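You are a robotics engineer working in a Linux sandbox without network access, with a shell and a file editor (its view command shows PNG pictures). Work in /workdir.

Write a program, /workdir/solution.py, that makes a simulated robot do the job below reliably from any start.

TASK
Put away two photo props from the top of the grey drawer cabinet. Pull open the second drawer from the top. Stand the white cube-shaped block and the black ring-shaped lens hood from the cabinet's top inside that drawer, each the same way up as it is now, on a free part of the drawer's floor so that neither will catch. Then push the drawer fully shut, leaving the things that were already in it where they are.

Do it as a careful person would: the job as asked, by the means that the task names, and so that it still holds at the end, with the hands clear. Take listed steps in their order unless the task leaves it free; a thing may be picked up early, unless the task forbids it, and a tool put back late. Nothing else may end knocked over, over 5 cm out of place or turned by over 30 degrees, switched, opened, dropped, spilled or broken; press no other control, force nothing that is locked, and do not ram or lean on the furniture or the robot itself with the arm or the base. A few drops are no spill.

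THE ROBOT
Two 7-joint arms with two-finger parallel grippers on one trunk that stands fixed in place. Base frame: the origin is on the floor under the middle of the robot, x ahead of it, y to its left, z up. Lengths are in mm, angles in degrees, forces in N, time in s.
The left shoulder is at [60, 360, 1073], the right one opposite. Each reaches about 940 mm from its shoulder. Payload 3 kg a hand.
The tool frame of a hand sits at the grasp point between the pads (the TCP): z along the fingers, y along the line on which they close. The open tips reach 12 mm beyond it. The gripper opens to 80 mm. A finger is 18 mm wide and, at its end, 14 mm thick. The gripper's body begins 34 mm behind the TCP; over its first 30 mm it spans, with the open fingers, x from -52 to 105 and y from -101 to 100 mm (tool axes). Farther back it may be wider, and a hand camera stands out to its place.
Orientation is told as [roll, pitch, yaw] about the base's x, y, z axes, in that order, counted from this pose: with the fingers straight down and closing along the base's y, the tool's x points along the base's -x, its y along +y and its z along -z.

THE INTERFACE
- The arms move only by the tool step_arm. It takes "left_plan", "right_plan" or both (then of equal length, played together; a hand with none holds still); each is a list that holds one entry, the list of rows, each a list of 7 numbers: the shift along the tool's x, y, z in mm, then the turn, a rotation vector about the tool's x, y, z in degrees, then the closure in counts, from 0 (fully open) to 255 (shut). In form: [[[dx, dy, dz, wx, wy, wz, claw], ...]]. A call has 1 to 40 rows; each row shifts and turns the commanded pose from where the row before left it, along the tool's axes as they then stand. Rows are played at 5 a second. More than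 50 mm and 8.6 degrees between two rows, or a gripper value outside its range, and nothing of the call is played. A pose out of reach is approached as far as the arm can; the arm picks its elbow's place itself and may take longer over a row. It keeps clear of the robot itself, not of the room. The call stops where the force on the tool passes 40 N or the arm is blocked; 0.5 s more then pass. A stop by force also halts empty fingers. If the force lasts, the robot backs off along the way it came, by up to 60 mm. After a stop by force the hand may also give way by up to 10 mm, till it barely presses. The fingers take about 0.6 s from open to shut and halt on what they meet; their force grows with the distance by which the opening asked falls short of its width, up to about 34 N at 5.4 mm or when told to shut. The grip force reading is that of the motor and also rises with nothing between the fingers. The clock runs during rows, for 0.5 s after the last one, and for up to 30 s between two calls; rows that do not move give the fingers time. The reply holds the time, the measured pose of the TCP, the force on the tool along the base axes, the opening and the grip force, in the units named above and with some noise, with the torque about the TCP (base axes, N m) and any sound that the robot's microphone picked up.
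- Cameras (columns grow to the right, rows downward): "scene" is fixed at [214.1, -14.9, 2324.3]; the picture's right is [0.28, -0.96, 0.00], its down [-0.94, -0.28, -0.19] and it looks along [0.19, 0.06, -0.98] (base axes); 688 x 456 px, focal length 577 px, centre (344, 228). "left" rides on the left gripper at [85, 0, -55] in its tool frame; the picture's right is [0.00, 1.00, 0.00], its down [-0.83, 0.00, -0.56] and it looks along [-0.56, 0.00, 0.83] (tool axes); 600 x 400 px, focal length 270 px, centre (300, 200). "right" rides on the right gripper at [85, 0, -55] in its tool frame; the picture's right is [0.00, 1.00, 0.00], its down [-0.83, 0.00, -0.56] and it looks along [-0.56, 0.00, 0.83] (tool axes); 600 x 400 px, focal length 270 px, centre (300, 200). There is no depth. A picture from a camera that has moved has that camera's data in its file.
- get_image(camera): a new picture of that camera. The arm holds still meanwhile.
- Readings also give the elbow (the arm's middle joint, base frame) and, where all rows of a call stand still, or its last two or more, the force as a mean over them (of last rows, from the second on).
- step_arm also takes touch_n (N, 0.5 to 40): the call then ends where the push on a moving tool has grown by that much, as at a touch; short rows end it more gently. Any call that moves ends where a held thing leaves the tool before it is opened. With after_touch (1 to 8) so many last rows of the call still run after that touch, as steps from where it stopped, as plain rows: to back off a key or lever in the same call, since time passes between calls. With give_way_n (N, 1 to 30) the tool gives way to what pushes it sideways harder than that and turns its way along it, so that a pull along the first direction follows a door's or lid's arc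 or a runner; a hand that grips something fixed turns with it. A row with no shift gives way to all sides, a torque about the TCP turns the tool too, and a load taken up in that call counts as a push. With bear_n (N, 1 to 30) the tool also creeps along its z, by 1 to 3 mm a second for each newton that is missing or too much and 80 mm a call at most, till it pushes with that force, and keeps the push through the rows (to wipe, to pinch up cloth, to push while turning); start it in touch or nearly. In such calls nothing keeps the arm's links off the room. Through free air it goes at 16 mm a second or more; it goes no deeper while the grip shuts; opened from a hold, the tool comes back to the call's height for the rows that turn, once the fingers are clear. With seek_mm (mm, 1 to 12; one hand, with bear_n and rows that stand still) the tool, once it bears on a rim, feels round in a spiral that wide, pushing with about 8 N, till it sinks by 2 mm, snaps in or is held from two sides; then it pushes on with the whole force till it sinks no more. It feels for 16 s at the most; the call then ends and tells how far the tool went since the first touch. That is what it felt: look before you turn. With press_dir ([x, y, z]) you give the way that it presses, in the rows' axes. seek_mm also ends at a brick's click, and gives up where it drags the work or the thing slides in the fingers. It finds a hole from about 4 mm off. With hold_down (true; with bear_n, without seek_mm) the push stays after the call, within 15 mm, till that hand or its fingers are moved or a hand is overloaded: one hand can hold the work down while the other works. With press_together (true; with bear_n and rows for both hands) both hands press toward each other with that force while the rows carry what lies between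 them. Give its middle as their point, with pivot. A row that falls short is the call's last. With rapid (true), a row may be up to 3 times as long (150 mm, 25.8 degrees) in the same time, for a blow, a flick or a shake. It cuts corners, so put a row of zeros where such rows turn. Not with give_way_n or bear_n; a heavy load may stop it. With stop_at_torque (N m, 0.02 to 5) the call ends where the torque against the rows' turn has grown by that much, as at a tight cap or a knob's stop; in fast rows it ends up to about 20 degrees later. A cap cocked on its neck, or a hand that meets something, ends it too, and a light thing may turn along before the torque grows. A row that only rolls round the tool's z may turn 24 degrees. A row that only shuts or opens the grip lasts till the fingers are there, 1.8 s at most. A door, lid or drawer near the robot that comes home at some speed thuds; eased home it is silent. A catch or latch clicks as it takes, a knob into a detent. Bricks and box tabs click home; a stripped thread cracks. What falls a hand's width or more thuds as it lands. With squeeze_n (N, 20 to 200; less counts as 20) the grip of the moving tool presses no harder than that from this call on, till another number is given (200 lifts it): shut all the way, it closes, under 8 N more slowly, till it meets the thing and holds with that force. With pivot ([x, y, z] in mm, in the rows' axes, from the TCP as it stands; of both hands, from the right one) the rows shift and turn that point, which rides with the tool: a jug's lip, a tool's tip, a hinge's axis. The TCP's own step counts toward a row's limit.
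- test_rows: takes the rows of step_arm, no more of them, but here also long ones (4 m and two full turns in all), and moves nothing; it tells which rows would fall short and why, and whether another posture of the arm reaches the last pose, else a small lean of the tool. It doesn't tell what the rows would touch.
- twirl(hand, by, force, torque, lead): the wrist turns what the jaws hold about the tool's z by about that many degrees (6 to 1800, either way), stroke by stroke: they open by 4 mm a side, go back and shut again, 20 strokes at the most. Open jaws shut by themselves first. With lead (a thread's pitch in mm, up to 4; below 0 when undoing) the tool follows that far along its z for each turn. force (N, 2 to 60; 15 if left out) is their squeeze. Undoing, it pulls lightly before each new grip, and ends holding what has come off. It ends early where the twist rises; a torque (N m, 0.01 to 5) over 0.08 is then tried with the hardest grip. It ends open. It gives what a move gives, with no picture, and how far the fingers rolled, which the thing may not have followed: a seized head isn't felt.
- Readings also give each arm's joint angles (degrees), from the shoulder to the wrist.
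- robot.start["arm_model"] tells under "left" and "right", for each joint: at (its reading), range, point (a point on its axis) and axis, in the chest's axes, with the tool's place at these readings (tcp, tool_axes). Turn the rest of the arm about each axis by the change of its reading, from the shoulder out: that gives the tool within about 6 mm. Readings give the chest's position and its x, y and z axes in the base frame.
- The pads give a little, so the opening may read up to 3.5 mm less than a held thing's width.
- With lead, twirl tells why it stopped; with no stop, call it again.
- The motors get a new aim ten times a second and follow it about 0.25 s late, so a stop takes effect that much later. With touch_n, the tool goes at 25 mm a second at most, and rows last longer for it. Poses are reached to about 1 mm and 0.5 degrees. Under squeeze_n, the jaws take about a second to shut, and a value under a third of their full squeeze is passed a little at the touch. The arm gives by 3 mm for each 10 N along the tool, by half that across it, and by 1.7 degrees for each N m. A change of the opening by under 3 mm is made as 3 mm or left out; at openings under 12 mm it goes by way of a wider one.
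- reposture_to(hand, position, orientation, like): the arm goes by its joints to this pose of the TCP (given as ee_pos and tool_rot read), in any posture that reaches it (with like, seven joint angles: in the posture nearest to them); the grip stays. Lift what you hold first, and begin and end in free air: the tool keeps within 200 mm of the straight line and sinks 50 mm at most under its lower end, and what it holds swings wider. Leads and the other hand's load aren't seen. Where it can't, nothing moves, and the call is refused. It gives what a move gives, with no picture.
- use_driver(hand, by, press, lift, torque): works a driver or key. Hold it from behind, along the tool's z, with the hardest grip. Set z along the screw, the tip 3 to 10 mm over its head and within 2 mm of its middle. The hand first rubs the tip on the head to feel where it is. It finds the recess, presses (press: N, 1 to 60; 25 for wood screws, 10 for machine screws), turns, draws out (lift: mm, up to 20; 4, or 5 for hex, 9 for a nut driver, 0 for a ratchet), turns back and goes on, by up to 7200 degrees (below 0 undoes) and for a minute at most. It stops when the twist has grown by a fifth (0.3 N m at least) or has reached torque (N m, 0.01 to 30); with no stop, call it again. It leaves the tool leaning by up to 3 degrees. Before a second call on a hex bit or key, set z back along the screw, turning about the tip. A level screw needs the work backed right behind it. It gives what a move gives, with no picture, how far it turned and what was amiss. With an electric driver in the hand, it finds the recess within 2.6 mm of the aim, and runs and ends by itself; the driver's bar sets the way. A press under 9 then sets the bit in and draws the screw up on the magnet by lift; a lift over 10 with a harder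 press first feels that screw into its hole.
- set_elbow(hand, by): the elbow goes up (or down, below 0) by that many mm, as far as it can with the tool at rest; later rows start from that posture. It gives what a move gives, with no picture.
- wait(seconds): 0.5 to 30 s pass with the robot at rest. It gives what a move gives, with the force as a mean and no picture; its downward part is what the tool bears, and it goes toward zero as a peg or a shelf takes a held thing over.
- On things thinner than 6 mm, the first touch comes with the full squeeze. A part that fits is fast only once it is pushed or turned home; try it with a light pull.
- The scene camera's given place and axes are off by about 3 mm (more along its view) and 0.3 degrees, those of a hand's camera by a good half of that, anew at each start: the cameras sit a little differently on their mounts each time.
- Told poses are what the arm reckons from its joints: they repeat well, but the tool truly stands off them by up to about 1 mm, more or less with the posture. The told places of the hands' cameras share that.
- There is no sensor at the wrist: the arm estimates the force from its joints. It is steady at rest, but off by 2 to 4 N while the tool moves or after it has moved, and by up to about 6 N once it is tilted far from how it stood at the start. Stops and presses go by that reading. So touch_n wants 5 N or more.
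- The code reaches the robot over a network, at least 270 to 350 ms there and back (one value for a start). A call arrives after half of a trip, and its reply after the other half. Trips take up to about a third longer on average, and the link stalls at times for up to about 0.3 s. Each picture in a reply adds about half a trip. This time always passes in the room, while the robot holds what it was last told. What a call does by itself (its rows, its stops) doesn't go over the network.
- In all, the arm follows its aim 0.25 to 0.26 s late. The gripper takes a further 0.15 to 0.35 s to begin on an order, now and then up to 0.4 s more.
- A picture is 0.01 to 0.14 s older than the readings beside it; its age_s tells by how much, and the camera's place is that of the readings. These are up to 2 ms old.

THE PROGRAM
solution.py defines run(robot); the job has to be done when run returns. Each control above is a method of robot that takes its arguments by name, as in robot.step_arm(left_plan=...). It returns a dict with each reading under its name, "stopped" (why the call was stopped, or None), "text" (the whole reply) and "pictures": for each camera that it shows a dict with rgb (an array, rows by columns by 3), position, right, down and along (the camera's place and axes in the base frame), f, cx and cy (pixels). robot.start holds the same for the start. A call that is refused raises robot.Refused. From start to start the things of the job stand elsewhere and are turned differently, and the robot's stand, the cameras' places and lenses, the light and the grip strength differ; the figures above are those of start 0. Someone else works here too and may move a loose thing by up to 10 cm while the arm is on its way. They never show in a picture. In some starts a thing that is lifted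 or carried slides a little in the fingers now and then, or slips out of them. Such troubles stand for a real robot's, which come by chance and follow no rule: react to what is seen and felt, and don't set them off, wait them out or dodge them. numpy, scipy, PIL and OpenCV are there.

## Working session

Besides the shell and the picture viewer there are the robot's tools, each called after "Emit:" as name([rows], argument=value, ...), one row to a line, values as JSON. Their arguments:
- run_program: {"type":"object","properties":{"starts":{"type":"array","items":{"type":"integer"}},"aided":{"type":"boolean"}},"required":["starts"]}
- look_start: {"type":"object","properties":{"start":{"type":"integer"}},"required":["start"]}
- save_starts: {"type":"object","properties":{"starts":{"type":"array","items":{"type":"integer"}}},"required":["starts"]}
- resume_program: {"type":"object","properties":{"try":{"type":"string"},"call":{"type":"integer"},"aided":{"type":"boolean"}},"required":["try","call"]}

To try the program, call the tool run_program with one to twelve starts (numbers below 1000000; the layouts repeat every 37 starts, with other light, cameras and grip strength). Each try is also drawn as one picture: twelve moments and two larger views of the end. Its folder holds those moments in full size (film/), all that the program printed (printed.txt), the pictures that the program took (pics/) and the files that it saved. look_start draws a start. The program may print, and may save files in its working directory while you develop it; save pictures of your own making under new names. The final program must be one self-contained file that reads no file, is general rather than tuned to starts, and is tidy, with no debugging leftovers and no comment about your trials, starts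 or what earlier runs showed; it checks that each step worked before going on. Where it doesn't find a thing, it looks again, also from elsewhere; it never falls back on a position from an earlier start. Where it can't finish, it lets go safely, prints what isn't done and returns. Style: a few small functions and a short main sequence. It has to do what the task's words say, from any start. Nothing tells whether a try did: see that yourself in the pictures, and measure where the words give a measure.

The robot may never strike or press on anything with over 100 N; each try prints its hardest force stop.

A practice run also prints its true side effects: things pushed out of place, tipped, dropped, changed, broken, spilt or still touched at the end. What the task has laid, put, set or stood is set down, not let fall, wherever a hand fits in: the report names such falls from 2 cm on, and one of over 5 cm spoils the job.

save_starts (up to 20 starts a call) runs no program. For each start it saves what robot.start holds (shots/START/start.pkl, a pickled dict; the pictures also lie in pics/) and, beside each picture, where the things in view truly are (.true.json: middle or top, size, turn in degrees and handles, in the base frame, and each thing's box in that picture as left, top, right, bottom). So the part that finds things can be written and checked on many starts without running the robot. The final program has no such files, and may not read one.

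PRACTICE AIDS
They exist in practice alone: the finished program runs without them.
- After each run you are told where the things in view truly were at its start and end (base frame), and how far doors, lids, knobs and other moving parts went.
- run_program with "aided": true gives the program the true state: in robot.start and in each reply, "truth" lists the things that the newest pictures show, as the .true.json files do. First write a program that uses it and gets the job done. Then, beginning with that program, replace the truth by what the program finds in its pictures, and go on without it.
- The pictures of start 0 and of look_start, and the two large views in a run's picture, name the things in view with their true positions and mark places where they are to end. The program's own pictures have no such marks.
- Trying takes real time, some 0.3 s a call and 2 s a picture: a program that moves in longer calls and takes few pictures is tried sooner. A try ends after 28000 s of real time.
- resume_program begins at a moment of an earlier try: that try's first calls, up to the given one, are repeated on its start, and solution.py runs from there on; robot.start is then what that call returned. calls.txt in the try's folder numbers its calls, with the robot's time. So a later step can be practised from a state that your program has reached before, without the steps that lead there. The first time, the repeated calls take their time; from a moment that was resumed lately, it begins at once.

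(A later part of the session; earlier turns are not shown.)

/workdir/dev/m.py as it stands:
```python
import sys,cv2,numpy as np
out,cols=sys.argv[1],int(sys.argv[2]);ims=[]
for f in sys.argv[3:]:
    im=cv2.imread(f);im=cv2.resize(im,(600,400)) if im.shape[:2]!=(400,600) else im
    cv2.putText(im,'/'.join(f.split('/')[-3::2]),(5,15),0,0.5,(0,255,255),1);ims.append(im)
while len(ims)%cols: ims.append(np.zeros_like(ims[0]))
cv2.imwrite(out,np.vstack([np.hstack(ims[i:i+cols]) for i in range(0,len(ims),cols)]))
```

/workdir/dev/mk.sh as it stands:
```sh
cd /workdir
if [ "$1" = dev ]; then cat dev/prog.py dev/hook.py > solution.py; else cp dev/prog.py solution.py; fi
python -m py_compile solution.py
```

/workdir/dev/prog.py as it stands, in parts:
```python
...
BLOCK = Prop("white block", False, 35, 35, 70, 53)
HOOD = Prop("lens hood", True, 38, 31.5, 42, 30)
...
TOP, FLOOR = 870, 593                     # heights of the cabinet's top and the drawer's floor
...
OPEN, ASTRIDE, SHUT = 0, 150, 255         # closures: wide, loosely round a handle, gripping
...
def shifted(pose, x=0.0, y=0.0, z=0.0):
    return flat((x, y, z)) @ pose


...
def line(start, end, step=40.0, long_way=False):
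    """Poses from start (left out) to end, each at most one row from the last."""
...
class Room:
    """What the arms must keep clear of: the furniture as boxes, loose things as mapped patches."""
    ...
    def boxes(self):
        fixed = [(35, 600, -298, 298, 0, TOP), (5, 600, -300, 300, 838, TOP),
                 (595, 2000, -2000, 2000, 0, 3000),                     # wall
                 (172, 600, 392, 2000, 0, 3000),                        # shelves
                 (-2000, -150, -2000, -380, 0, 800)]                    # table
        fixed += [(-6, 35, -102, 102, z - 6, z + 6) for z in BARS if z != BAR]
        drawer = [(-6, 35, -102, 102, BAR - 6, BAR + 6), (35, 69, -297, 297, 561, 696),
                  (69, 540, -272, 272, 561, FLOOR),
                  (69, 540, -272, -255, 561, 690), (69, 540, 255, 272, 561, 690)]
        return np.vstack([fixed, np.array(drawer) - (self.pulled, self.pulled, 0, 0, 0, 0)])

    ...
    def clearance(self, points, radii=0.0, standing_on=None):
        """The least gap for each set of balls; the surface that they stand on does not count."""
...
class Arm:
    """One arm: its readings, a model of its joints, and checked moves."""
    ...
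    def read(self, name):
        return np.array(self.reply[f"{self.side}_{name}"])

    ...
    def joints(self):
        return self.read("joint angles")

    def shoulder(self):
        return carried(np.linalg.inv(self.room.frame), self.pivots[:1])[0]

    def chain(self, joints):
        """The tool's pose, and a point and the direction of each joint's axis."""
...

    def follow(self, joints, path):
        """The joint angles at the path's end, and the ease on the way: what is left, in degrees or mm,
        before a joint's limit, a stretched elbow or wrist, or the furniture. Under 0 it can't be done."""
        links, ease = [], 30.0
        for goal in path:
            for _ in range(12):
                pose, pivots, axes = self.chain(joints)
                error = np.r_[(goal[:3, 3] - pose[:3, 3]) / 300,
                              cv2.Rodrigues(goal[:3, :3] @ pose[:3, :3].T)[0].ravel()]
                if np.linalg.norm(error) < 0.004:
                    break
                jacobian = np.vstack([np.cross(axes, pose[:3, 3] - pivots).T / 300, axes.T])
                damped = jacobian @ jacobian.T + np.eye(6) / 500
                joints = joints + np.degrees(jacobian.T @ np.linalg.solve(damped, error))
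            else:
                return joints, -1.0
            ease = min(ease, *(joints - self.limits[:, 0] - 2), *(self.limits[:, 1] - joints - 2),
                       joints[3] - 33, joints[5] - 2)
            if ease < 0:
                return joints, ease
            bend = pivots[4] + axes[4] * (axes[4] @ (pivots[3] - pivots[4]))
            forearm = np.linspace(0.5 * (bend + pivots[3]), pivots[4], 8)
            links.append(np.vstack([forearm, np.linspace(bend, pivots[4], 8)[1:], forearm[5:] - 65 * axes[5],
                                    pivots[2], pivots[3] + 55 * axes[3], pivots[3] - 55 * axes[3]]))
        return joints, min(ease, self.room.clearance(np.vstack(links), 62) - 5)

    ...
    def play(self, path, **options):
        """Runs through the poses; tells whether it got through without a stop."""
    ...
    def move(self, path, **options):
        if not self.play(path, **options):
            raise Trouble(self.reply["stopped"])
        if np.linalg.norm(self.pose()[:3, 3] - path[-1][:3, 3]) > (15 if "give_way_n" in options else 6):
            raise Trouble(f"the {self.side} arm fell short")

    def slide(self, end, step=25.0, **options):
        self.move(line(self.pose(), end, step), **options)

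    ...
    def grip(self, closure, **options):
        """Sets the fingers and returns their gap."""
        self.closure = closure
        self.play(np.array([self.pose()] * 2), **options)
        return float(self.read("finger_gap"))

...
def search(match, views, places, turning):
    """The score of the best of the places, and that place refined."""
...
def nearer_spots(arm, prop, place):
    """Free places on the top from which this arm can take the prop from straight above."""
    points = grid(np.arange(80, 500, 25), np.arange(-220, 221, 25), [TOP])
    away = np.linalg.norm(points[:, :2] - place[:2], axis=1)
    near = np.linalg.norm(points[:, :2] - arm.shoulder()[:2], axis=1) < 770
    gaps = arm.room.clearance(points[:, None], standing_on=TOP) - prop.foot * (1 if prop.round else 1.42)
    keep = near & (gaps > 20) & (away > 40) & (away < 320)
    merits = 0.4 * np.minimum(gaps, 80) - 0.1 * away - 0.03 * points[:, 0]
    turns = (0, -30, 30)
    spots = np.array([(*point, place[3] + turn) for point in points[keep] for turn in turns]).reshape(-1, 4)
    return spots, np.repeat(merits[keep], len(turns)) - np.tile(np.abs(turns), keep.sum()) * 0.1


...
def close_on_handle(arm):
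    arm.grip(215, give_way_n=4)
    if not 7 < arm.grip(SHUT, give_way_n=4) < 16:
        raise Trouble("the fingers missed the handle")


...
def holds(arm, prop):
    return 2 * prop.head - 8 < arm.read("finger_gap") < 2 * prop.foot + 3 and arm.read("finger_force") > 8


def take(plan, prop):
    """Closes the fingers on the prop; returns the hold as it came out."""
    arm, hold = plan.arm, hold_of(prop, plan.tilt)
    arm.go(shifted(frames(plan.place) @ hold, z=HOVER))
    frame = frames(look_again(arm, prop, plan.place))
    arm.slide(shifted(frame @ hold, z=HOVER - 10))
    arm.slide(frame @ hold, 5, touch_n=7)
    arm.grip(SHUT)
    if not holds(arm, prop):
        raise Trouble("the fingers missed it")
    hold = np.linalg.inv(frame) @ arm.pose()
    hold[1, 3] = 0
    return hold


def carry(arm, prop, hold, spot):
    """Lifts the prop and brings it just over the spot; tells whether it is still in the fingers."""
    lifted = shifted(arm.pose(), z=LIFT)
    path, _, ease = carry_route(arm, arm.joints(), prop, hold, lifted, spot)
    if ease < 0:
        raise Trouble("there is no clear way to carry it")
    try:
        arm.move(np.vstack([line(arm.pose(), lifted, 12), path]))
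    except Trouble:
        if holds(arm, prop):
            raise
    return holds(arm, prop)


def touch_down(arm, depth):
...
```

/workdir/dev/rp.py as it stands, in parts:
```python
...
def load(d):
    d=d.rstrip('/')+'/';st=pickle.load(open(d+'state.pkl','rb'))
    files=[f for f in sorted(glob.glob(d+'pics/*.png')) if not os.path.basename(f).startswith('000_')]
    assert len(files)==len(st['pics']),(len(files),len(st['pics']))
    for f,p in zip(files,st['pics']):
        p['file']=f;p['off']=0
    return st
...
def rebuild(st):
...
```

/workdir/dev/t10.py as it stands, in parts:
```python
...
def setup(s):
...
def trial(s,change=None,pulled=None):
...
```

```bash
cd /workdir && cat > dev/t22.py <<'E'
import sys;sys.path.insert(0,'dev')
from rp import *
st=load('runs/019_start457')
S=pickle.load(open('shots/13/start.pkl','rb'))
class Rb:start=S
R=list(rebuild(st))
room=R[1][0]
room=Room();room.frame=st['frame'];room.pulled=398
arm=Arm(Rb,'left',room)
print('limits',arm.limits.T, 'shoulder',arm.shoulder())
q1=np.array([-50,46,54,105,-36,16,-194.]);q0=np.array([9,76,28,34,-25,36,-186.])
for q in (q0,q1):
    pose,piv,ax=arm.chain(q);print(pose[:3,3]);print(piv)
    print(arm.follow(q,[pose]))
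p0=arm.chain(q0)[0];p1=arm.chain(q1)[0]
path=np.vstack([line(p0,shifted(p0,z=34),12),line(shifted(p0,z=34),shifted(p0,z=60),45),line(shifted(p0,z=60),shifted(p1,z=20),45),line(shifted(p1,z=20),p1,45)])
q=q0
for g in path:
    q,e=arm.follow(q,[g]);print(q,round(e,1),arm.chain(q)[1][3])
E
python dev/t22.py
```

```text
limits [[-164.  -99. -164.    6. -164.  -33. -209.]
 [ 164.   99.  164.  174.  164.  179.  119.]] shoulder [-258.2  564.1 1073. ]
[ 132.7 -260.   932.2]
[[-258.2  564.1 1073. ]
 [-258.2  564.1 1073. ]
 [ -79.1  315.2 1149.4]
 [-100.3  278.3 1078.8]
 [  68.7  -74.2 1041.6]
 [  68.7  -74.2 1041.6]
 [ 115.  -201.1 1011.1]]
(array([   9.,   76.,   28.,   34.,  -25.,   36., -186.]), np.float64(-67.0))
[249.7  31.5 968.7]
[[-258.2  564.1 1073. ]
 [-258.2  564.1 1073. ]
 [ -31.6  582.9 1292.5]
 [   7.4  519.1 1257.6]
 [ 179.1  214.9 1078.1]
 [ 179.1  214.9 1078.1]
 [ 233.4   91.3 1047.2]]
(array([ -50.,   46.,   54.,  105.,  -36.,   16., -194.]), np.float64(-48.90185546875))
[   8.8   74.7   28.1   34.7  -25.    36.6 -185.8] -67.0 [ -99.4  279.1 1086. ]
[   8.6   73.6   28.3   35.3  -25.    37.3 -185.6] -62.8 [ -98.8  279.8 1092.6]
[   8.5   72.6   28.4   35.5  -24.9   38.1 -185.6] -51.4 [ -98.7  280.3 1098.4]
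[   8.4   70.6   28.7   35.3  -24.6   40.2 -185.6] -25.5 [ -99.4  281.1 1109.5]
[  -1.8   58.7   31.    60.   -26.7   30.1 -183.3] -26.4 [ -64.7  322.4 1176.8]
[  -9.    52.5   32.9   72.7  -26.3   25.  -184.6] -26.9 [ -48.7  354.6 1210.4]
[ -15.9   48.    35.4   82.2  -25.5   21.3 -187.2] -27.3 [ -37.8  385.1 1234.3]
[ -23.    44.7   38.4   90.   -24.3   18.6 -190.7] -27.5 [ -29.5  415.  1252.3]
[ -30.5   42.2   42.    96.4  -23.    16.8 -194.8] -27.4 [ -23.1  445.  1265.8]
[ -38.3   40.6   46.1  101.8  -21.6   15.7 -199.3] -26.9 [ -18.1  475.1 1275.7]
[ -46.4   39.7   50.4  106.2  -20.4   15.3 -204.1] -25.9 [ -14.5  505.5 1282.3]
[ -45.1   41.3   48.5  106.4  -21.3   13.4 -203.9] -46.0 [  -8.9  501.5 1274.4]
```

```bash
cd /workdir && cat > dev/t22.py <<'E'
import sys;sys.path.insert(0,'dev')
from rp import *
st=load('runs/019_start457')
S=pickle.load(open('shots/13/start.pkl','rb'))
class Rb:start=S
room=Room();room.frame=st['frame'];room.pulled=398;room.things[TOP]=[]
arm=Arm(Rb,'left',room)
q1=np.array([-50,46,54,105,-36,16,-194.]);q0=np.array([9,76,28,34,-25,36,-186.])
def links(q):
    pose,pivots,axes=arm.chain(q)
    bend = pivots[4] + axes[4] * (axes[4] @ (pivots[3] - pivots[4]))
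    forearm = np.linspace(0.5 * (bend + pivots[3]), pivots[4], 8)
    return np.vstack([forearm, np.linspace(bend, pivots[4], 8)[1:], forearm[5:] - 65 * axes[5],pivots[2], pivots[3] + 55 * axes[3], pivots[3] - 55 * axes[3]]),axes,bend
L,ax,bend=links(q1);print('bend',bend,'axis6',ax[5]*100)
for p in L: print(p,room.clearance(p[None]))
p0=arm.chain(q0)[0];p1=arm.chain(q1)[0]
path=np.vstack([line(p0,shifted(p0,z=34),12),line(shifted(p0,z=34),shifted(p0,z=60),45),line(shifted(p0,z=60),shifted(p1,z=20),45),line(shifted(p1,z=20),p1,45)])
q=q0
for g in path:
    q,e=arm.follow(q,[g]);print(q,round(e,1),arm.chain(q)[1][3])
E
python dev/t22.py; python - <<'E'
import sys;sys.path.insert(0,'/workdir/dev')
import os;os.chdir('/workdir')
import m
E
ls dev/*.py | tr '\n' ' '; cat dev/geo.py
```

```text
bend [  74.7  507.4 1303.9] axis6 [ 89.3  42.7 -14.1]
[  41.1  513.3 1280.8] 130.94519
[  60.8  470.6 1251.8] 111.22841
[  80.5  428.  1222.9] 91.511635
[ 100.2  385.4 1193.9] 72.09712
[ 119.9  342.8 1165. ] 71.65205
[ 139.6  300.2 1136. ] 97.36582
[ 159.4  257.6 1107.1] 135.04166
[ 179.1  214.9 1078.1] 177.06624
[  89.6  465.6 1271.7] 82.394516
[ 104.5  423.8 1239.4] 67.48339
[ 119.4  382.  1207.1] 53.507484
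[ 134.3  340.3 1174.9] 63.992657
[ 149.2  298.5 1142.6] 96.24082
[ 164.2  256.7 1110.4] 135.51668
[ 179.1  214.9 1078.1] 177.06624
[  81.6  272.4 1145.1] 149.93863
[ 101.3  229.8 1116.2] 176.9657
[ 121.   187.1 1087.2] 200.0
[ -31.6  582.9 1292.5] 200.0
[  35.6  553.9 1225.6] 136.44067
[ -20.7  484.4 1289.6] 192.72879
[   8.8   74.7   28.1   34.7  -25.    36.6 -185.8] 1.7 [ -99.4  279.1 1086. ]
[   8.6   73.6   28.3   35.3  -25.    37.3 -185.6] 2.3 [ -98.8  279.8 1092.6]
[   8.5   72.6   28.4   35.5  -24.9   38.1 -185.6] 2.5 [ -98.7  280.3 1098.4]
[   8.4   70.6   28.7   35.3  -24.6   40.2 -185.6] 2.3 [ -99.4  281.1 1109.5]
[  -1.8   58.7   31.    60.   -26.7   30.1 -183.3] 23.7 [ -64.7  322.4 1176.8]
[  -9.    52.5   32.9   72.7  -26.3   25.  -184.6] 22.4 [ -48.7  354.6 1210.4]
[ -15.9   48.    35.4   82.2  -25.5   21.3 -187.2] 19.3 [ -37.8  385.1 1234.3]
[ -23.    44.7   38.4   90.   -24.3   18.6 -190.7] 16.3 [ -29.5  415.  1252.3]
[ -30.5   42.2   42.    96.4  -23.    16.8 -194.8] 12.2 [ -23.1  445.  1265.8]
[ -38.3   40.6   46.1  101.8  -21.6   15.7 -199.3] 7.7 [ -18.1  475.1 1275.7]
[ -46.4   39.7   50.4  106.2  -20.4   15.3 -204.1] 2.9 [ -14.5  505.5 1282.3]
[ -45.1   41.3   48.5  106.4  -21.3   13.4 -203.9] 3.1 [  -8.9  501.5 1274.4]
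dev/base.py dev/carry.py dev/drop.py dev/exp1.py dev/geo.py dev/hook.py dev/kin.py dev/m.py dev/mont.py dev/moved.py dev/prog.py dev/prog_v1.py dev/prog_v2.py dev/prog_v3.py dev/prog_v4.py dev/prog_v5.py dev/rp.py dev/summ.py dev/t1.py dev/t10.py dev/t11.py dev/t12.py dev/t13.py dev/t14.py dev/t15.py dev/t16.py dev/t17.py dev/t18.py dev/t19.py dev/t2.py dev/t20.py dev/t21.py dev/t22.py dev/t3.py dev/t4.py dev/t5.py dev/t6.py dev/t7.py dev/t8.py dev/t9.py import numpy as np,pickle,json,cv2
np.set_printoptions(precision=1,suppress=True,linewidth=200)
u=np.array([-1,-1,0])/2**.5;v=np.array([-1,1,0])/2**.5;Z=np.array([0,0,1.])
def load(path):
    p=json.load(open(path[:-4]+'.json'));p={k:np.array(x) if isinstance(x,list) else x for k,x in p.items()}
    p['rgb']=cv2.imread(path)[:,:,::-1].copy();return p
def proj(p,X):
    d=np.asarray(X,float)-p['position'];z=d@p['along']
    return np.stack([p['cx']+p['f']*(d@p['right'])/z,p['cy']+p['f']*(d@p['down'])/z],-1)
def ray(p,px):
    r=p['along']+(px[0]-p['cx'])/p['f']*p['right']+(px[1]-p['cy'])/p['f']*p['down'];return r/np.linalg.norm(r)
def tri(obs):
    A=0;b=0
    for p,px in obs:
        r=ray(p,px);M=np.eye(3)-np.outer(r,r);A=A+M;b=b+M@p['position']
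    X=np.linalg.solve(A,b);return X,[np.linalg.norm(proj(p,X)-px) for p,px in obs]
def onplane(p,px,n,c):
    r=ray(p,px);return p['position']+r*(c-p['position']@n)/(r@n)
def dlz(X,H): X=np.array(X)-[H[0],H[1],0];return np.array([-X@u,X@v,X[2]])
def xyz(P,H): P=np.array(P,float);return np.array([H[0],H[1],0])-P[...,:1]*u+P[...,1:2]*v+P[...,2:]*Z
def crop(p,x0,y0,x1,y1,k,out,gain=1):
    im=cv2.resize(p['rgb'][y0:y1,x0:x1,::-1],None,fx=k,fy=k,interpolation=cv2.INTER_CUBIC)
    if gain!=1: im=(255*(im/255)**(1/gain)).astype(np.uint8)
    cv2.imwrite(out,im)Traceback (most recent call last):
  File "<stdin>", line 3, in <module>
  File "/workdir/dev/m.py", line 2, in <module>
    out,cols=sys.argv[1],int(sys.argv[2]);ims=[]
             ~~~~~~~~^^^
IndexError: list index out of range
```

```bash
cd /workdir && cat > dev/t23.py <<'E'
# least link clearance at logged postures
import sys,re;sys.path.insert(0,'dev')
from rp import *
def links(arm,q):
    pose,pivots,axes=arm.chain(q)
    bend = pivots[4] + axes[4] * (axes[4] @ (pivots[3] - pivots[4]))
    forearm = np.linspace(0.5 * (bend + pivots[3]), pivots[4], 8)
    return np.vstack([forearm, np.linspace(bend, pivots[4], 8)[1:], forearm[5:] - 65 * axes[5],pivots[2], pivots[3] + 55 * axes[3], pivots[3] - 55 * axes[3]])
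for d in sys.argv[1:]:
    try: st=pickle.load(open(d+'/state.pkl','rb'))
    except Exception: continue
    s=int(d.split('start')[1])%37
    class Rb:start=pickle.load(open(f'shots/{s if s<26 else 0}/start.pkl','rb'))
    room=Room();room.frame=st['frame'];room.things[TOP]=[]
    arm=Arm(Rb,'left',room);B=room.boxes()
    best={}
    for l in open(d+'/log.txt'):
        m=re.search(r'#(\d+) \S+ l .* q \[(.*?)\]',l)
        if not m: continue
        L=links(arm,np.array(m.group(2).split(),float))
        for k,name in ((1,'top'),(2,'wall'),(3,'shelf')):
            b=B[k];g=np.linalg.norm(np.maximum(np.maximum(b[::2]-L,L-b[1::2]),0),axis=1).min()
            best[name]=min(best.get(name,(999,0)),(round(g),int(m.group(1))))
    print(d[5:],s,best)
E
python dev/t23.py runs/017* runs/018* runs/019*; sed -n 60,90p dev/t10.py; cat dev/all10.sh
```

```text
017_start11 11 {'top': (162, 93), 'wall': (383, 61), 'shelf': (192, 64)}
017_start14 14 {'top': (155, 64), 'wall': (326, 61), 'shelf': (139, 64)}
017_start15 15 {'top': (129, 46), 'wall': (304, 64), 'shelf': (135, 61)}
017_start16 16 {'top': (157, 45), 'wall': (466, 61), 'shelf': (242, 58)}
017_start17 17 {'top': (163, 11), 'wall': (339, 58), 'shelf': (169, 58)}
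017_start18 18 {'top': (150, 66), 'wall': (463, 81), 'shelf': (252, 56)}
017_start19 19 {'top': (158, 43), 'wall': (430, 58), 'shelf': (206, 58)}
017_start21 21 {'top': (162, 61), 'wall': (297, 61), 'shelf': (143, 61)}
017_start22 22 {'top': (156, 90), 'wall': (378, 61), 'shelf': (201, 61)}
017_start23 23 {'top': (151, 45), 'wall': (462, 63), 'shelf': (232, 38)}
017_start24 24 {'top': (138, 63), 'wall': (451, 80), 'shelf': (247, 74)}
017_start8 8 {'top': (165, 11), 'wall': (602, 37), 'shelf': (243, 45)}
018_start14 14 {'top': (150, 86), 'wall': (323, 88), 'shelf': (132, 87)}
018_start17 17 {'top': (156, 12), 'wall': (334, 91), 'shelf': (157, 91)}
018_start21 21 {'top': (153, 83), 'wall': (296, 102), 'shelf': (123, 103)}
018_start23 23 {'top': (151, 67), 'wall': (447, 103), 'shelf': (208, 60)}
018_start4 4 {'top': (166, 133), 'wall': (592, 100), 'shelf': (252, 96)}
018_start9 9 {'top': (152, 137), 'wall': (342, 84), 'shelf': (197, 104)}
019_start113 2 {'top': (154, 13), 'wall': (383, 60), 'shelf': (226, 60)}
019_start151 3 {'top': (166, 13), 'wall': (500, 62), 'shelf': (247, 62)}
019_start189 4 {'top': (133, 45), 'wall': (597, 62), 'shelf': (253, 56)}
019_start227 5 {'top': (148, 45), 'wall': (372, 62), 'shelf': (158, 62)}
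019_start265 6 {'top': (147, 45), 'wall': (307, 62), 'shelf': (142, 60)}
019_start303 7 {'top': (160, 94), 'wall': (340, 60), 'shelf': (174, 60)}
019_start342 9 {'top': (152, 94), 'wall': (341, 63), 'shelf': (207, 62)}
019_start37 0 {'top': (128, 48), 'wall': (326, 63), 'shelf': (158, 63)}
019_start380 10 {'top': (158, 11), 'wall': (308, 60), 'shelf': (132, 60)}
019_start419 12 {'top': (96, 63), 'wall': (308, 63), 'shelf': (119, 63)}
019_start457 13 {'top': (159, 137), 'wall': (412, 67), 'shelf': (51, 67)}
019_start75 1 {'top': (159, 63), 'wall': (308, 63), 'shelf': (150, 63)}
            hold=hold_of(prop,plan.tilt)
            print('   ',prop.name[:5],plan.arm.side[0],'m %.0f tilt %.0f'%(plan.merit,np.degrees(np.arctan2(hold[0,2],-hold[2,2]))),plan.place[[0,1,3]],plan.spot,'gaps %.0f %.0f %.0f'%(hand_gaps(room,(flat(plan.place[:3],plan.place[3])@hold)[None],[0])[0],room.clearance(carried(frames(plan.spot[None]),hull(prop)),standing_on=plan.spot[2])[0],hand_gaps(room,way_in(plan.spot,hold),[0]).min()),'cpu %.1f'%(time.time()-t))
            A=plan.arm;g=flat(plan.place[:3],plan.place[3])@hold
            A.go(shifted(g,z=HOVER));A.slide(g);A.slide(shifted(g,z=LIFT));A.move(carry_route(A,A.joints(),prop,hold,A.pose(),plan.spot).path);A.slide(way_in(plan.spot,hold)[0]);A.slide(shifted(A.pose(),z=40))
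            print('ease %.0f'%min(EASE),'J3 %.0f'%A.joints()[2]);EASE.clear()
            if A is R: R.park()
            pl[prop]=plan.spot.copy()
            if plan.spot[2]==FLOOR: break
        else: print('   FAIL loops');return False
    return True
if __name__=='__main__':
    for s in map(int,sys.argv[1:]):
        try: trial(s)
        except Exception as e: print('   EXC',repr(e))
cd /workdir; export OMP_NUM_THREADS=1 OPENBLAS_NUM_THREADS=1
python dev/t10.py $(seq 0 12) > /tmp/a.txt 2>&1 & python dev/t10.py $(seq 13 25) > /tmp/b.txt 2>&1; wait; cat /tmp/a.txt /tmp/b.txt | tr -s ' ' | tr '\n' '|' | sed 's/|\([0-9]\)/\n\1/g'
```

```bash
cd /workdir && python - <<'E'
p='dev/prog.py'
s=open(p).read()
def rep(a,b):
    global s
    assert s.count(a)==1,(a,s.count(a))
    s=s.replace(a,b)
rep('''                 (172, 600, 392, 2000, 0, 3000),                        # shelves
''','''                 (145, 600, 365, 2000, 0, 3000),                        # shelves, and room for the elbow to stray
''')
rep('''    def follow(self, joints, path):
        """The joint angles at the path's end, and the ease on the way: what is left, in degrees or mm,
        before a joint's limit, a stretched elbow or wrist, or the furniture. Under 0 it can't be done."""
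        links, ease = [], 30.0
''','''    def margins(self, joints):
        """Degrees that are left before each joint's limits and before the elbow or the wrist is stretched."""
        return np.r_[joints - self.limits[:, 0] - 2, self.limits[:, 1] - joints - 2, joints[3] - 33, joints[5] - 2]

    def follow(self, joints, path):
        """The joint angles at the path's end, and the ease on the way: the least of the margins that it eats
        into, and of the links' gaps to the furniture. Under 0 it can't be done."""
        links, ease, at_first = [], 30.0, self.margins(joints)
''')
rep('''            ease = min(ease, *(joints - self.limits[:, 0] - 2), *(self.limits[:, 1] - joints - 2),
                       joints[3] - 33, joints[5] - 2)
''','''            margins = self.margins(joints)
            ease = margins[margins < at_first - 2].min(initial=ease)
''')
rep('turns = (0, -30, 30)','turns = (0, -30, 30, -60, 60)')
rep('''    try:
        arm.move(np.vstack([line(arm.pose(), lifted, 12), path]))
    except Trouble:
        if holds(arm, prop):
            raise
    return holds(arm, prop)
''','''    path = np.vstack([line(arm.pose(), lifted, 12), path])
    try:
        arm.move(path)
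    except Trouble:
        if holds(arm, prop):
            arm.retrace(path)
            raise
    return holds(arm, prop)
''')
rep('''    def slide(self, end, step=25.0, **options):
''','''    def retrace(self, path):
        """Goes back to the beginning of a path on which the hand was stopped."""
        apart = np.linalg.norm((path - self.pose()) * (50, 50, 50, 1), axis=(1, 2))
        back = path[:max(apart.argmin(), 1)][::-1]
        self.play(np.vstack([line(self.pose(), back[0]), back[1:]]))

    def slide(self, end, step=25.0, **options):
''')
rep('''    arm.grip(215, give_way_n=4)
    if not 7 < arm.grip(SHUT, give_way_n=4) < 16:
''','''    if not 7 < arm.grip(SHUT, give_way_n=4, squeeze_n=20) < 16:
''')
rep('''    arm.grip(SHUT)
    if not holds''','''    arm.grip(SHUT, squeeze_n=200)
    if not holds''')
open(p,'w').write(s)
E
time sh dev/all10.sh | cut -c1-420
```

```text
0 [641.0, 76.0] 400| white l m 152 tilt 0 [ 43.8 198. 286. ] [-73. 42. 593. 0.] gaps 40 27 15 cpu 8.1|ease 30 J3 -41| lens l m 127 tilt -20 [361.3 17.7 165. ] [-181. 62. 593. -40.] gaps 16 22 11 cpu 3.6|ease 30 J3 -36
1 [641.0, 146.0] 400| white l m 110 tilt -30 [ 58. -176.8 196. ] [ -85. 82. 593. -140.] gaps 24 34 16 cpu 3.6|ease 6 J3 -30| lens l m 73 tilt -30 [432.7 7.1 150. ] [ -43. -128. 593. -180.] gaps 16 32 7 cpu 1.1|ease 14 J3 -30
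2 [641.0, 146.0] 400| white l m 152 tilt 0 [119.5 -12. 233. ] [-73. 82. 593. 20.] gaps 40 38 14 cpu 9.1|ease 27 J3 -51| lens l m 134 tilt -10 [283.5 -9.2 195. ] [-175. 52. 593. 40.] gaps 16 32 9 cpu 4.4|ease 25 J3 -47
3 [747.0, 111.0] 400| white l m 111 tilt 30 [ 42.4 -127.3 255. ] [-67. 32. 593. -20.] gaps 13 29 17 cpu 1.9|ease 11 J3 -49| lens l m 119 tilt -20 [196.6 -15.6 135. ] [-175. 52. 593. -180.] gaps 16 31 9 cpu 2.2|ease 19 J3 -27
4 [677.0, 111.0] 400| white l m 153 tilt 0 [ 49.5 130.1 298. ] [-73. 82. 593. 20.] gaps 40 38 14 cpu 9.3|ease 30 J3 -44| lens l m 144 tilt 0 [ 47.4 -75.7 180. ] [-175. 72. 593. 40.] gaps 17 25 13 cpu 2.9|ease 26 J3 -53
5 [677.0, 40.0] 400| white l m 153 tilt 0 [ 43.1 38.9 239. ] [-73. 82. 593. 20.] gaps 31 38 14 cpu 5.9|ease 22 J3 -47| lens l m 125 tilt -20 [347.9 50.9 165. ] [-175. 52. 593. -180.] gaps 16 31 9 cpu 3.6|ease 22 J3 -26
6 [641.0, 146.0] 400| white l m 147 tilt 0 [ 52.3 121.6 353. ] [-73. 42. 593. 0.] gaps 40 27 15 cpu 12.5|ease 22 J3 -27| lens l m 84 tilt -30 [420. -17. 135.] [-187. 62. 593. -40.] gaps 16 16 7 cpu 1.1|ease 9 J3 -32
7 [677.0, 182.0] 400| white l m 138 tilt 20 [280. -31.1 278. ] [-73. 82. 593. 20.] gaps 39 38 20 cpu 5.4|ease 17 J3 -52| lens l m 141 tilt 0 [340.8 137.2 330. ] [-175. 72. 593. 40.] gaps 17 25 13 cpu 4.0|ease 21 J3 -41
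8 [677.0, 111.0] 400| white l m 152 tilt 0 [ 48.8 72.8 242. ] [-73. 82. 593. 20.] gaps 40 38 14 cpu 9.5|ease 30 J3 -52| lens l m 104 tilt -30 [411.5 52.3 150. ] [-169. 52. 593. -180.] gaps 11 27 7 cpu 0.9|ease 16 J3 -31
9 [641.0, 146.0] 400| white l m 153 tilt 0 [166.9 -24. 283. ] [-73. 82. 593. 20.] gaps 40 38 14 cpu 9.1|ease 27 J3 -42| lens l m 126 tilt 10 [357.1 46. 300. ] [-181. 42. 593. 160.] gaps 16 24 9 cpu 4.5|ease 21 J3 -7
10 [677.0, 111.0] 400| white l m 142 tilt 10 [ 43.8 -132.9 281. ] [-73. 82. 593. 20.] gaps 11 38 23 cpu 6.0|ease 25 J3 -42| lens l m 136 tilt 0 [360.6 137.2 345. ] [-175. 72. 593. 40.] gaps 17 25 13 cpu 3.8|ease 19 J3 -37
11 [641.0, 76.0] 400| white l m 153 tilt 0 [ 50.9 113.1 258. ] [-73. 82. 593. 20.] gaps 40 38 14 cpu 10.5|ease 30 J3 -51| lens l m 134 tilt -10 [292.7 -8.5 165. ] [-175. 52. 593. 40.] gaps 16 32 9 cpu 4.5|ease 27 J3 -48
12 [677.0, 111.0] 400| white l m 137 tilt 0 [ 58.7 -10.6 320. ] [-73. 82. 593. 20.] gaps 5 38 14 cpu 8.5|ease 27 J3 -33| lens l m 60 tilt -46 [451.1 46.7 165. ] [305. 105. 870. 195.] gaps 5 111 16 cpu 0.6|ease 11 J3 -39| lens l m 149 tilt 0 [305. 105. 285.] [-175. 72. 593. 40.] gaps 17 25 13 cpu 4.3|ease 27 J3 -45
13 [641.0, 146.0] 400| white l m 27 tilt 38 [ 134.4 -264.5 286. ] [255. 30. 870. 286.] gaps 7 48 29 cpu 1.6|ease 4 J3 -15| white l m 153 tilt 0 [255. 30. 286.] [-73. 82. 593. 20.] gaps 27 38 14 cpu 7.9|ease 27 J3 -44| lens l m 149 tilt 0 [142.8 -12.7 285. ] [-175. 72. 593. 40.] gaps 17 25 13 cpu 5.0|ease 27 J3 -43
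14 [641.0, 76.0] 400| white l m 123 tilt 30 [ 62.2 -230.5 278. ] [-73. 82. 593. 20.] gaps 15 38 22 cpu 2.5|ease 13 J3 -53| lens l m 114 tilt -30 [403.8 -3.5 150. ] [-169. 52. 593. -180.] gaps 16 27 7 cpu 2.4|ease 20 J3 -28
15 [641.0, 76.0] 400| white l m 151 tilt 0 [ 46. 195.9 339. ] [-73. 42. 593. 0.] gaps 40 27 15 cpu 9.0|ease 27 J3 -30| lens l m 133 tilt -10 [368.4 130.8 255. ] [-175. 62. 593. -40.] gaps 16 27 11 cpu 3.5|ease 19 J3 -38
16 [712.0, 76.0] 400| white l m 153 tilt 0 [ 60.8 152.7 274. ] [-73. 82. 593. 20.] gaps 40 38 14 cpu 9.5|ease 14 J3 -47| lens l m 130 tilt -10 [207.9 -7.1 135. ] [-175. 62. 593. -180.] gaps 16 27 12 cpu 3.2|ease 14 J3 -26
17 [677.0, 182.0] 400| white l m 148 tilt 0 [75.7 -4.9 10. ] [-73. 32. 593. -20.] gaps 40 28 13 cpu 11.0|ease 22 J3 -22| lens l m 144 tilt 0 [338. 147.1 330. ] [-181. 42. 593. -20.] gaps 17 24 12 cpu 4.6|ease 24 J3 -33
18 [677.0, 111.0] 400| white r m 73 tilt 38 [ 59.4 -189.5 22. ] [130. 105. 870. 22.] gaps 17 91 21 cpu 2.0|ease 15 J3 -1| white l m 153 tilt 0 [130. 105. 292.] [-73. 82. 593. 20.] gaps 40 38 14 cpu 8.7|ease 30 J3 -45| lens l m 133 tilt 10 [204.4 -41.7 285. ] [-181. 42. 593. 160.] gaps 16 24 9 cpu 3.6|ease 26 J3 -8
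19 [712.0, 147.0] 400| white l m 151 tilt 0 [ 87. -9.2 286. ] [-73. 82. 593. 20.] gaps 18 38 14 cpu 9.0|ease 29 J3 -42| lens l m 106 tilt -30 [286.4 -27.6 135. ] [-169. 52. 593. -180.] gaps 16 27 7 cpu 1.1|ease 14 J3 -30
20 [606.0, 111.0] 350| white l m 95 tilt 20 [ 65.1 -21.2 15. ] [-53. 52. 593. 0.] gaps 28 30 16 cpu 1.4|ease 7 J3 -24| lens l m 118 tilt 0 [292. 3.5 285. ] [-143. 52. 593. 0.] gaps 17 16 8 cpu 3.4|ease 24 J3 -35
21 [606.0, 111.0] 350| white l m 102 tilt 30 [ 68.6 -164.8 272. ] [-41. 82. 593. 20.] gaps 5 31 11 cpu 1.8|ease 22 J3 -56| lens l m 73 tilt -30 [436.3 -26.2 150. ] [-119. 52. 593. -180.] gaps 16 10 7 cpu 0.9|ease 11 J3 -32
22 [677.0, 182.0] 400| white l m 149 tilt 0 [ 40.3 -58.7 273. ] [-73. 82. 593. 20.] gaps 16 38 14 cpu 9.1|ease 30 J3 -42| lens l m 96 tilt -30 [359.9 -6.4 150. ] [-169. 52. 593. -180.] gaps 16 27 7 cpu 1.0|ease 8 J3 -34
23 [641.0, 76.0] 400| white l m 152 tilt 0 [ 43.8 77.8 301. ] [-73. 82. 593. 20.] gaps 20 38 14 cpu 7.0|ease 29 J3 -38| lens l m 145 tilt 0 [205.1 -11.3 270. ] [-175. 72. 593. 40.] gaps 17 25 13 cpu 4.8|ease 21 J3 -45
24 [677.0, 111.0] 400| white l m 153 tilt 0 [ 63.6 144.2 273. ] [-73. 82. 593. 20.] gaps 40 38 14 cpu 11.1|ease 30 J3 -47| lens l m 144 tilt 0 [206.5 -8.5 270. ] [-175. 72. 593. 40.] gaps 17 25 13 cpu 4.8|ease 22 J3 -45
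25 [606.0, 182.0] 350| white l m 70 tilt -46 [ 182.4 -253.1 154. ] [155. 30. 870. 184.] gaps 9 94 43 cpu 1.2|ease 20 J3 -42| white l m 96 tilt 20 [155. 30. 364.] [-53. 72. 593. 20.] gaps 31 36 15 cpu 2.2|ease 4 J3 -30| lens l m 79 tilt 20 [426.4 19.1 330. ] [-143. 42. 593. 0.] gaps 16 13 8 cpu 1.3|ease 6 J3 -36|
real	2m29.399s
user	4m27.561s
sys	0m19.657s
```

```bash
cd /workdir && cat > dev/t24.py <<'E'
# random mixes of stand and prop places
import sys,io,contextlib;sys.path.insert(0,'dev')
from t10 import *
L={s:setup(s) for s in range(26)}
rng=np.random.default_rng(int(sys.argv[1]))
B=[v[3][BLOCK] for v in L.values() if BLOCK in v[3]];H=[v[3][HOOD] for v in L.values() if HOOD in v[3]]
for k in range(int(sys.argv[2])):
    s=int(rng.integers(26))
    while True:
        b=B[rng.integers(len(B))].copy();h=H[rng.integers(len(H))].copy();b[3]=rng.uniform(0,90)
        if np.linalg.norm(b[:2]-h[:2])>105: break
    def ch(pl): pl[BLOCK]=b;pl[HOOD]=h
    f=io.StringIO()
    with contextlib.redirect_stdout(f):
        try: ok=trial(s,ch)
        except Exception as e: ok=False;print('EXC',repr(e))
    t=f.getvalue()
    print('ok' if ok else 'FAIL',s,L[s][4][:2],b[[0,1,3]],h[:2],t.count(' m '),'' if ok else ' '.join(t.split())[-150:],flush=True)
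E
export OMP_NUM_THREADS=1 OPENBLAS_NUM_THREADS=1; timeout 560 python dev/t24.py 1 36 > /tmp/a.txt 2>&1 & timeout 560 python dev/t24.py 2 36 > /tmp/b.txt 2>&1; wait; cat /tmp/a.txt /tmp/b.txt | grep -c ^ok; cat /tmp/a.txt /tmp/b.txt | grep -v ^ok
```

```text
57
FAIL 12 [677.0, 111.0] [ 134.4 -264.5   13. ] [286.4 -27.6] 0 12 [677.0, 111.0] 400 FAIL white block 1.5
FAIL 22 [677.0, 182.0] [87.  -9.2 29.7] [436.3 -26.2] 1 22 [677.0, 182.0] 400 white l m 153 tilt 0 [ 87. -9.2 299.7] [-73. 82. 593. 20.] gaps 23 38 14 cpu 9.1 ease 29 J3 -39 FAIL lens hood 0.5
FAIL 3 [747.0, 111.0] [ 50.9 113.1  36.3] [426.4  19.1] 1 3 [747.0, 111.0] 400 white l m 153 tilt 0 [ 50.9 113.1 306.3] [-73. 82. 593. 20.] gaps 40 38 14 cpu 10.0 ease 30 J3 -41 FAIL lens hood 0.4
FAIL 10 [677.0, 111.0] [ 134.4 -264.5   56.1] [340.8 137.2] 0 10 [677.0, 111.0] 400 FAIL white block 1.4
FAIL 22 [677.0, 182.0] [ 65.1 -21.2  75.6] [420. -17.] 1 22 [677.0, 182.0] 400 white l m 151 tilt 0 [ 65.1 -21.2 345.6] [-73. 42. 593. 0.] gaps 28 27 15 cpu 10.6 ease 25 J3 -29 FAIL lens hood 0.6
FAIL 16 [712.0, 76.0] [ 43.8 198.   75.2] [420. -17.] 1 16 [712.0, 76.0] 400 white l m 152 tilt 0 [ 43.8 198. 345.2] [-73. 82. 593. 20.] gaps 40 38 14 cpu 12.8 ease 14 J3 -32 FAIL lens hood 0.4
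FAIL 18 [677.0, 111.0] [ 182.4 -253.1   19.4] [340.8 137.2] 0 18 [677.0, 111.0] 400 FAIL white block 1.4
FAIL 18 [677.0, 111.0] [ 60.8 152.7  86.7] [436.3 -26.2] 1 18 [677.0, 111.0] 400 white l m 151 tilt 0 [ 60.8 152.7 356.7] [-73. 42. 593. 0.] gaps 40 27 15 cpu 12.0 ease 14 J3 -27 FAIL lens hood 0.4
FAIL 5 [677.0, 40.0] [48.8 72.8 74.3] [432.7   7.1] 1 5 [677.0, 40.0] 400 white l m 153 tilt 0 [ 48.8 72.8 254.3] [-73. 82. 593. 20.] gaps 40 38 14 cpu 9.7 ease 22 J3 -46 FAIL lens hood 0.8
FAIL 9 [641.0, 146.0] [ 43.8 198.   16.1] [338.  147.1] 1 9 [641.0, 146.0] 400 white l m 152 tilt 0 [ 43.8 198. 286.1] [-73. 42. 593. 0.] gaps 40 27 15 cpu 10.5 EXC Trouble('ik')
FAIL 7 [677.0, 182.0] [  62.2 -230.5   38.9] [420. -17.] 1 7 [677.0, 182.0] 400 white l m 122 tilt -30 [ 62.2 -230.5 128.9] [ -85. 82. 593. -160.] gaps 26 35 14 cpu 2.4 ease 18 J3 -29 FAIL lens hood 0.6
FAIL 18 [677.0, 111.0] [ 182.4 -253.1   68.9] [292.    3.5] 0 18 [677.0, 111.0] 400 FAIL white block 1.5
FAIL 16 [712.0, 76.0] [ 134.4 -264.5   67.5] [292.7  -8.5] 0 16 [712.0, 76.0] 400 FAIL white block 0.9
FAIL 4 [677.0, 111.0] [ 134.4 -264.5   20.4] [403.8  -3.5] 0 4 [677.0, 111.0] 400 FAIL white block 1.1
FAIL 0 [641.0, 76.0] [ 134.4 -264.5    5.2] [283.5  -9.2] 0 0 [641.0, 76.0] 400 FAIL white block 1.5
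```

```bash
cd /workdir && sh dev/mk.sh dev
```

```text
(no output)
```

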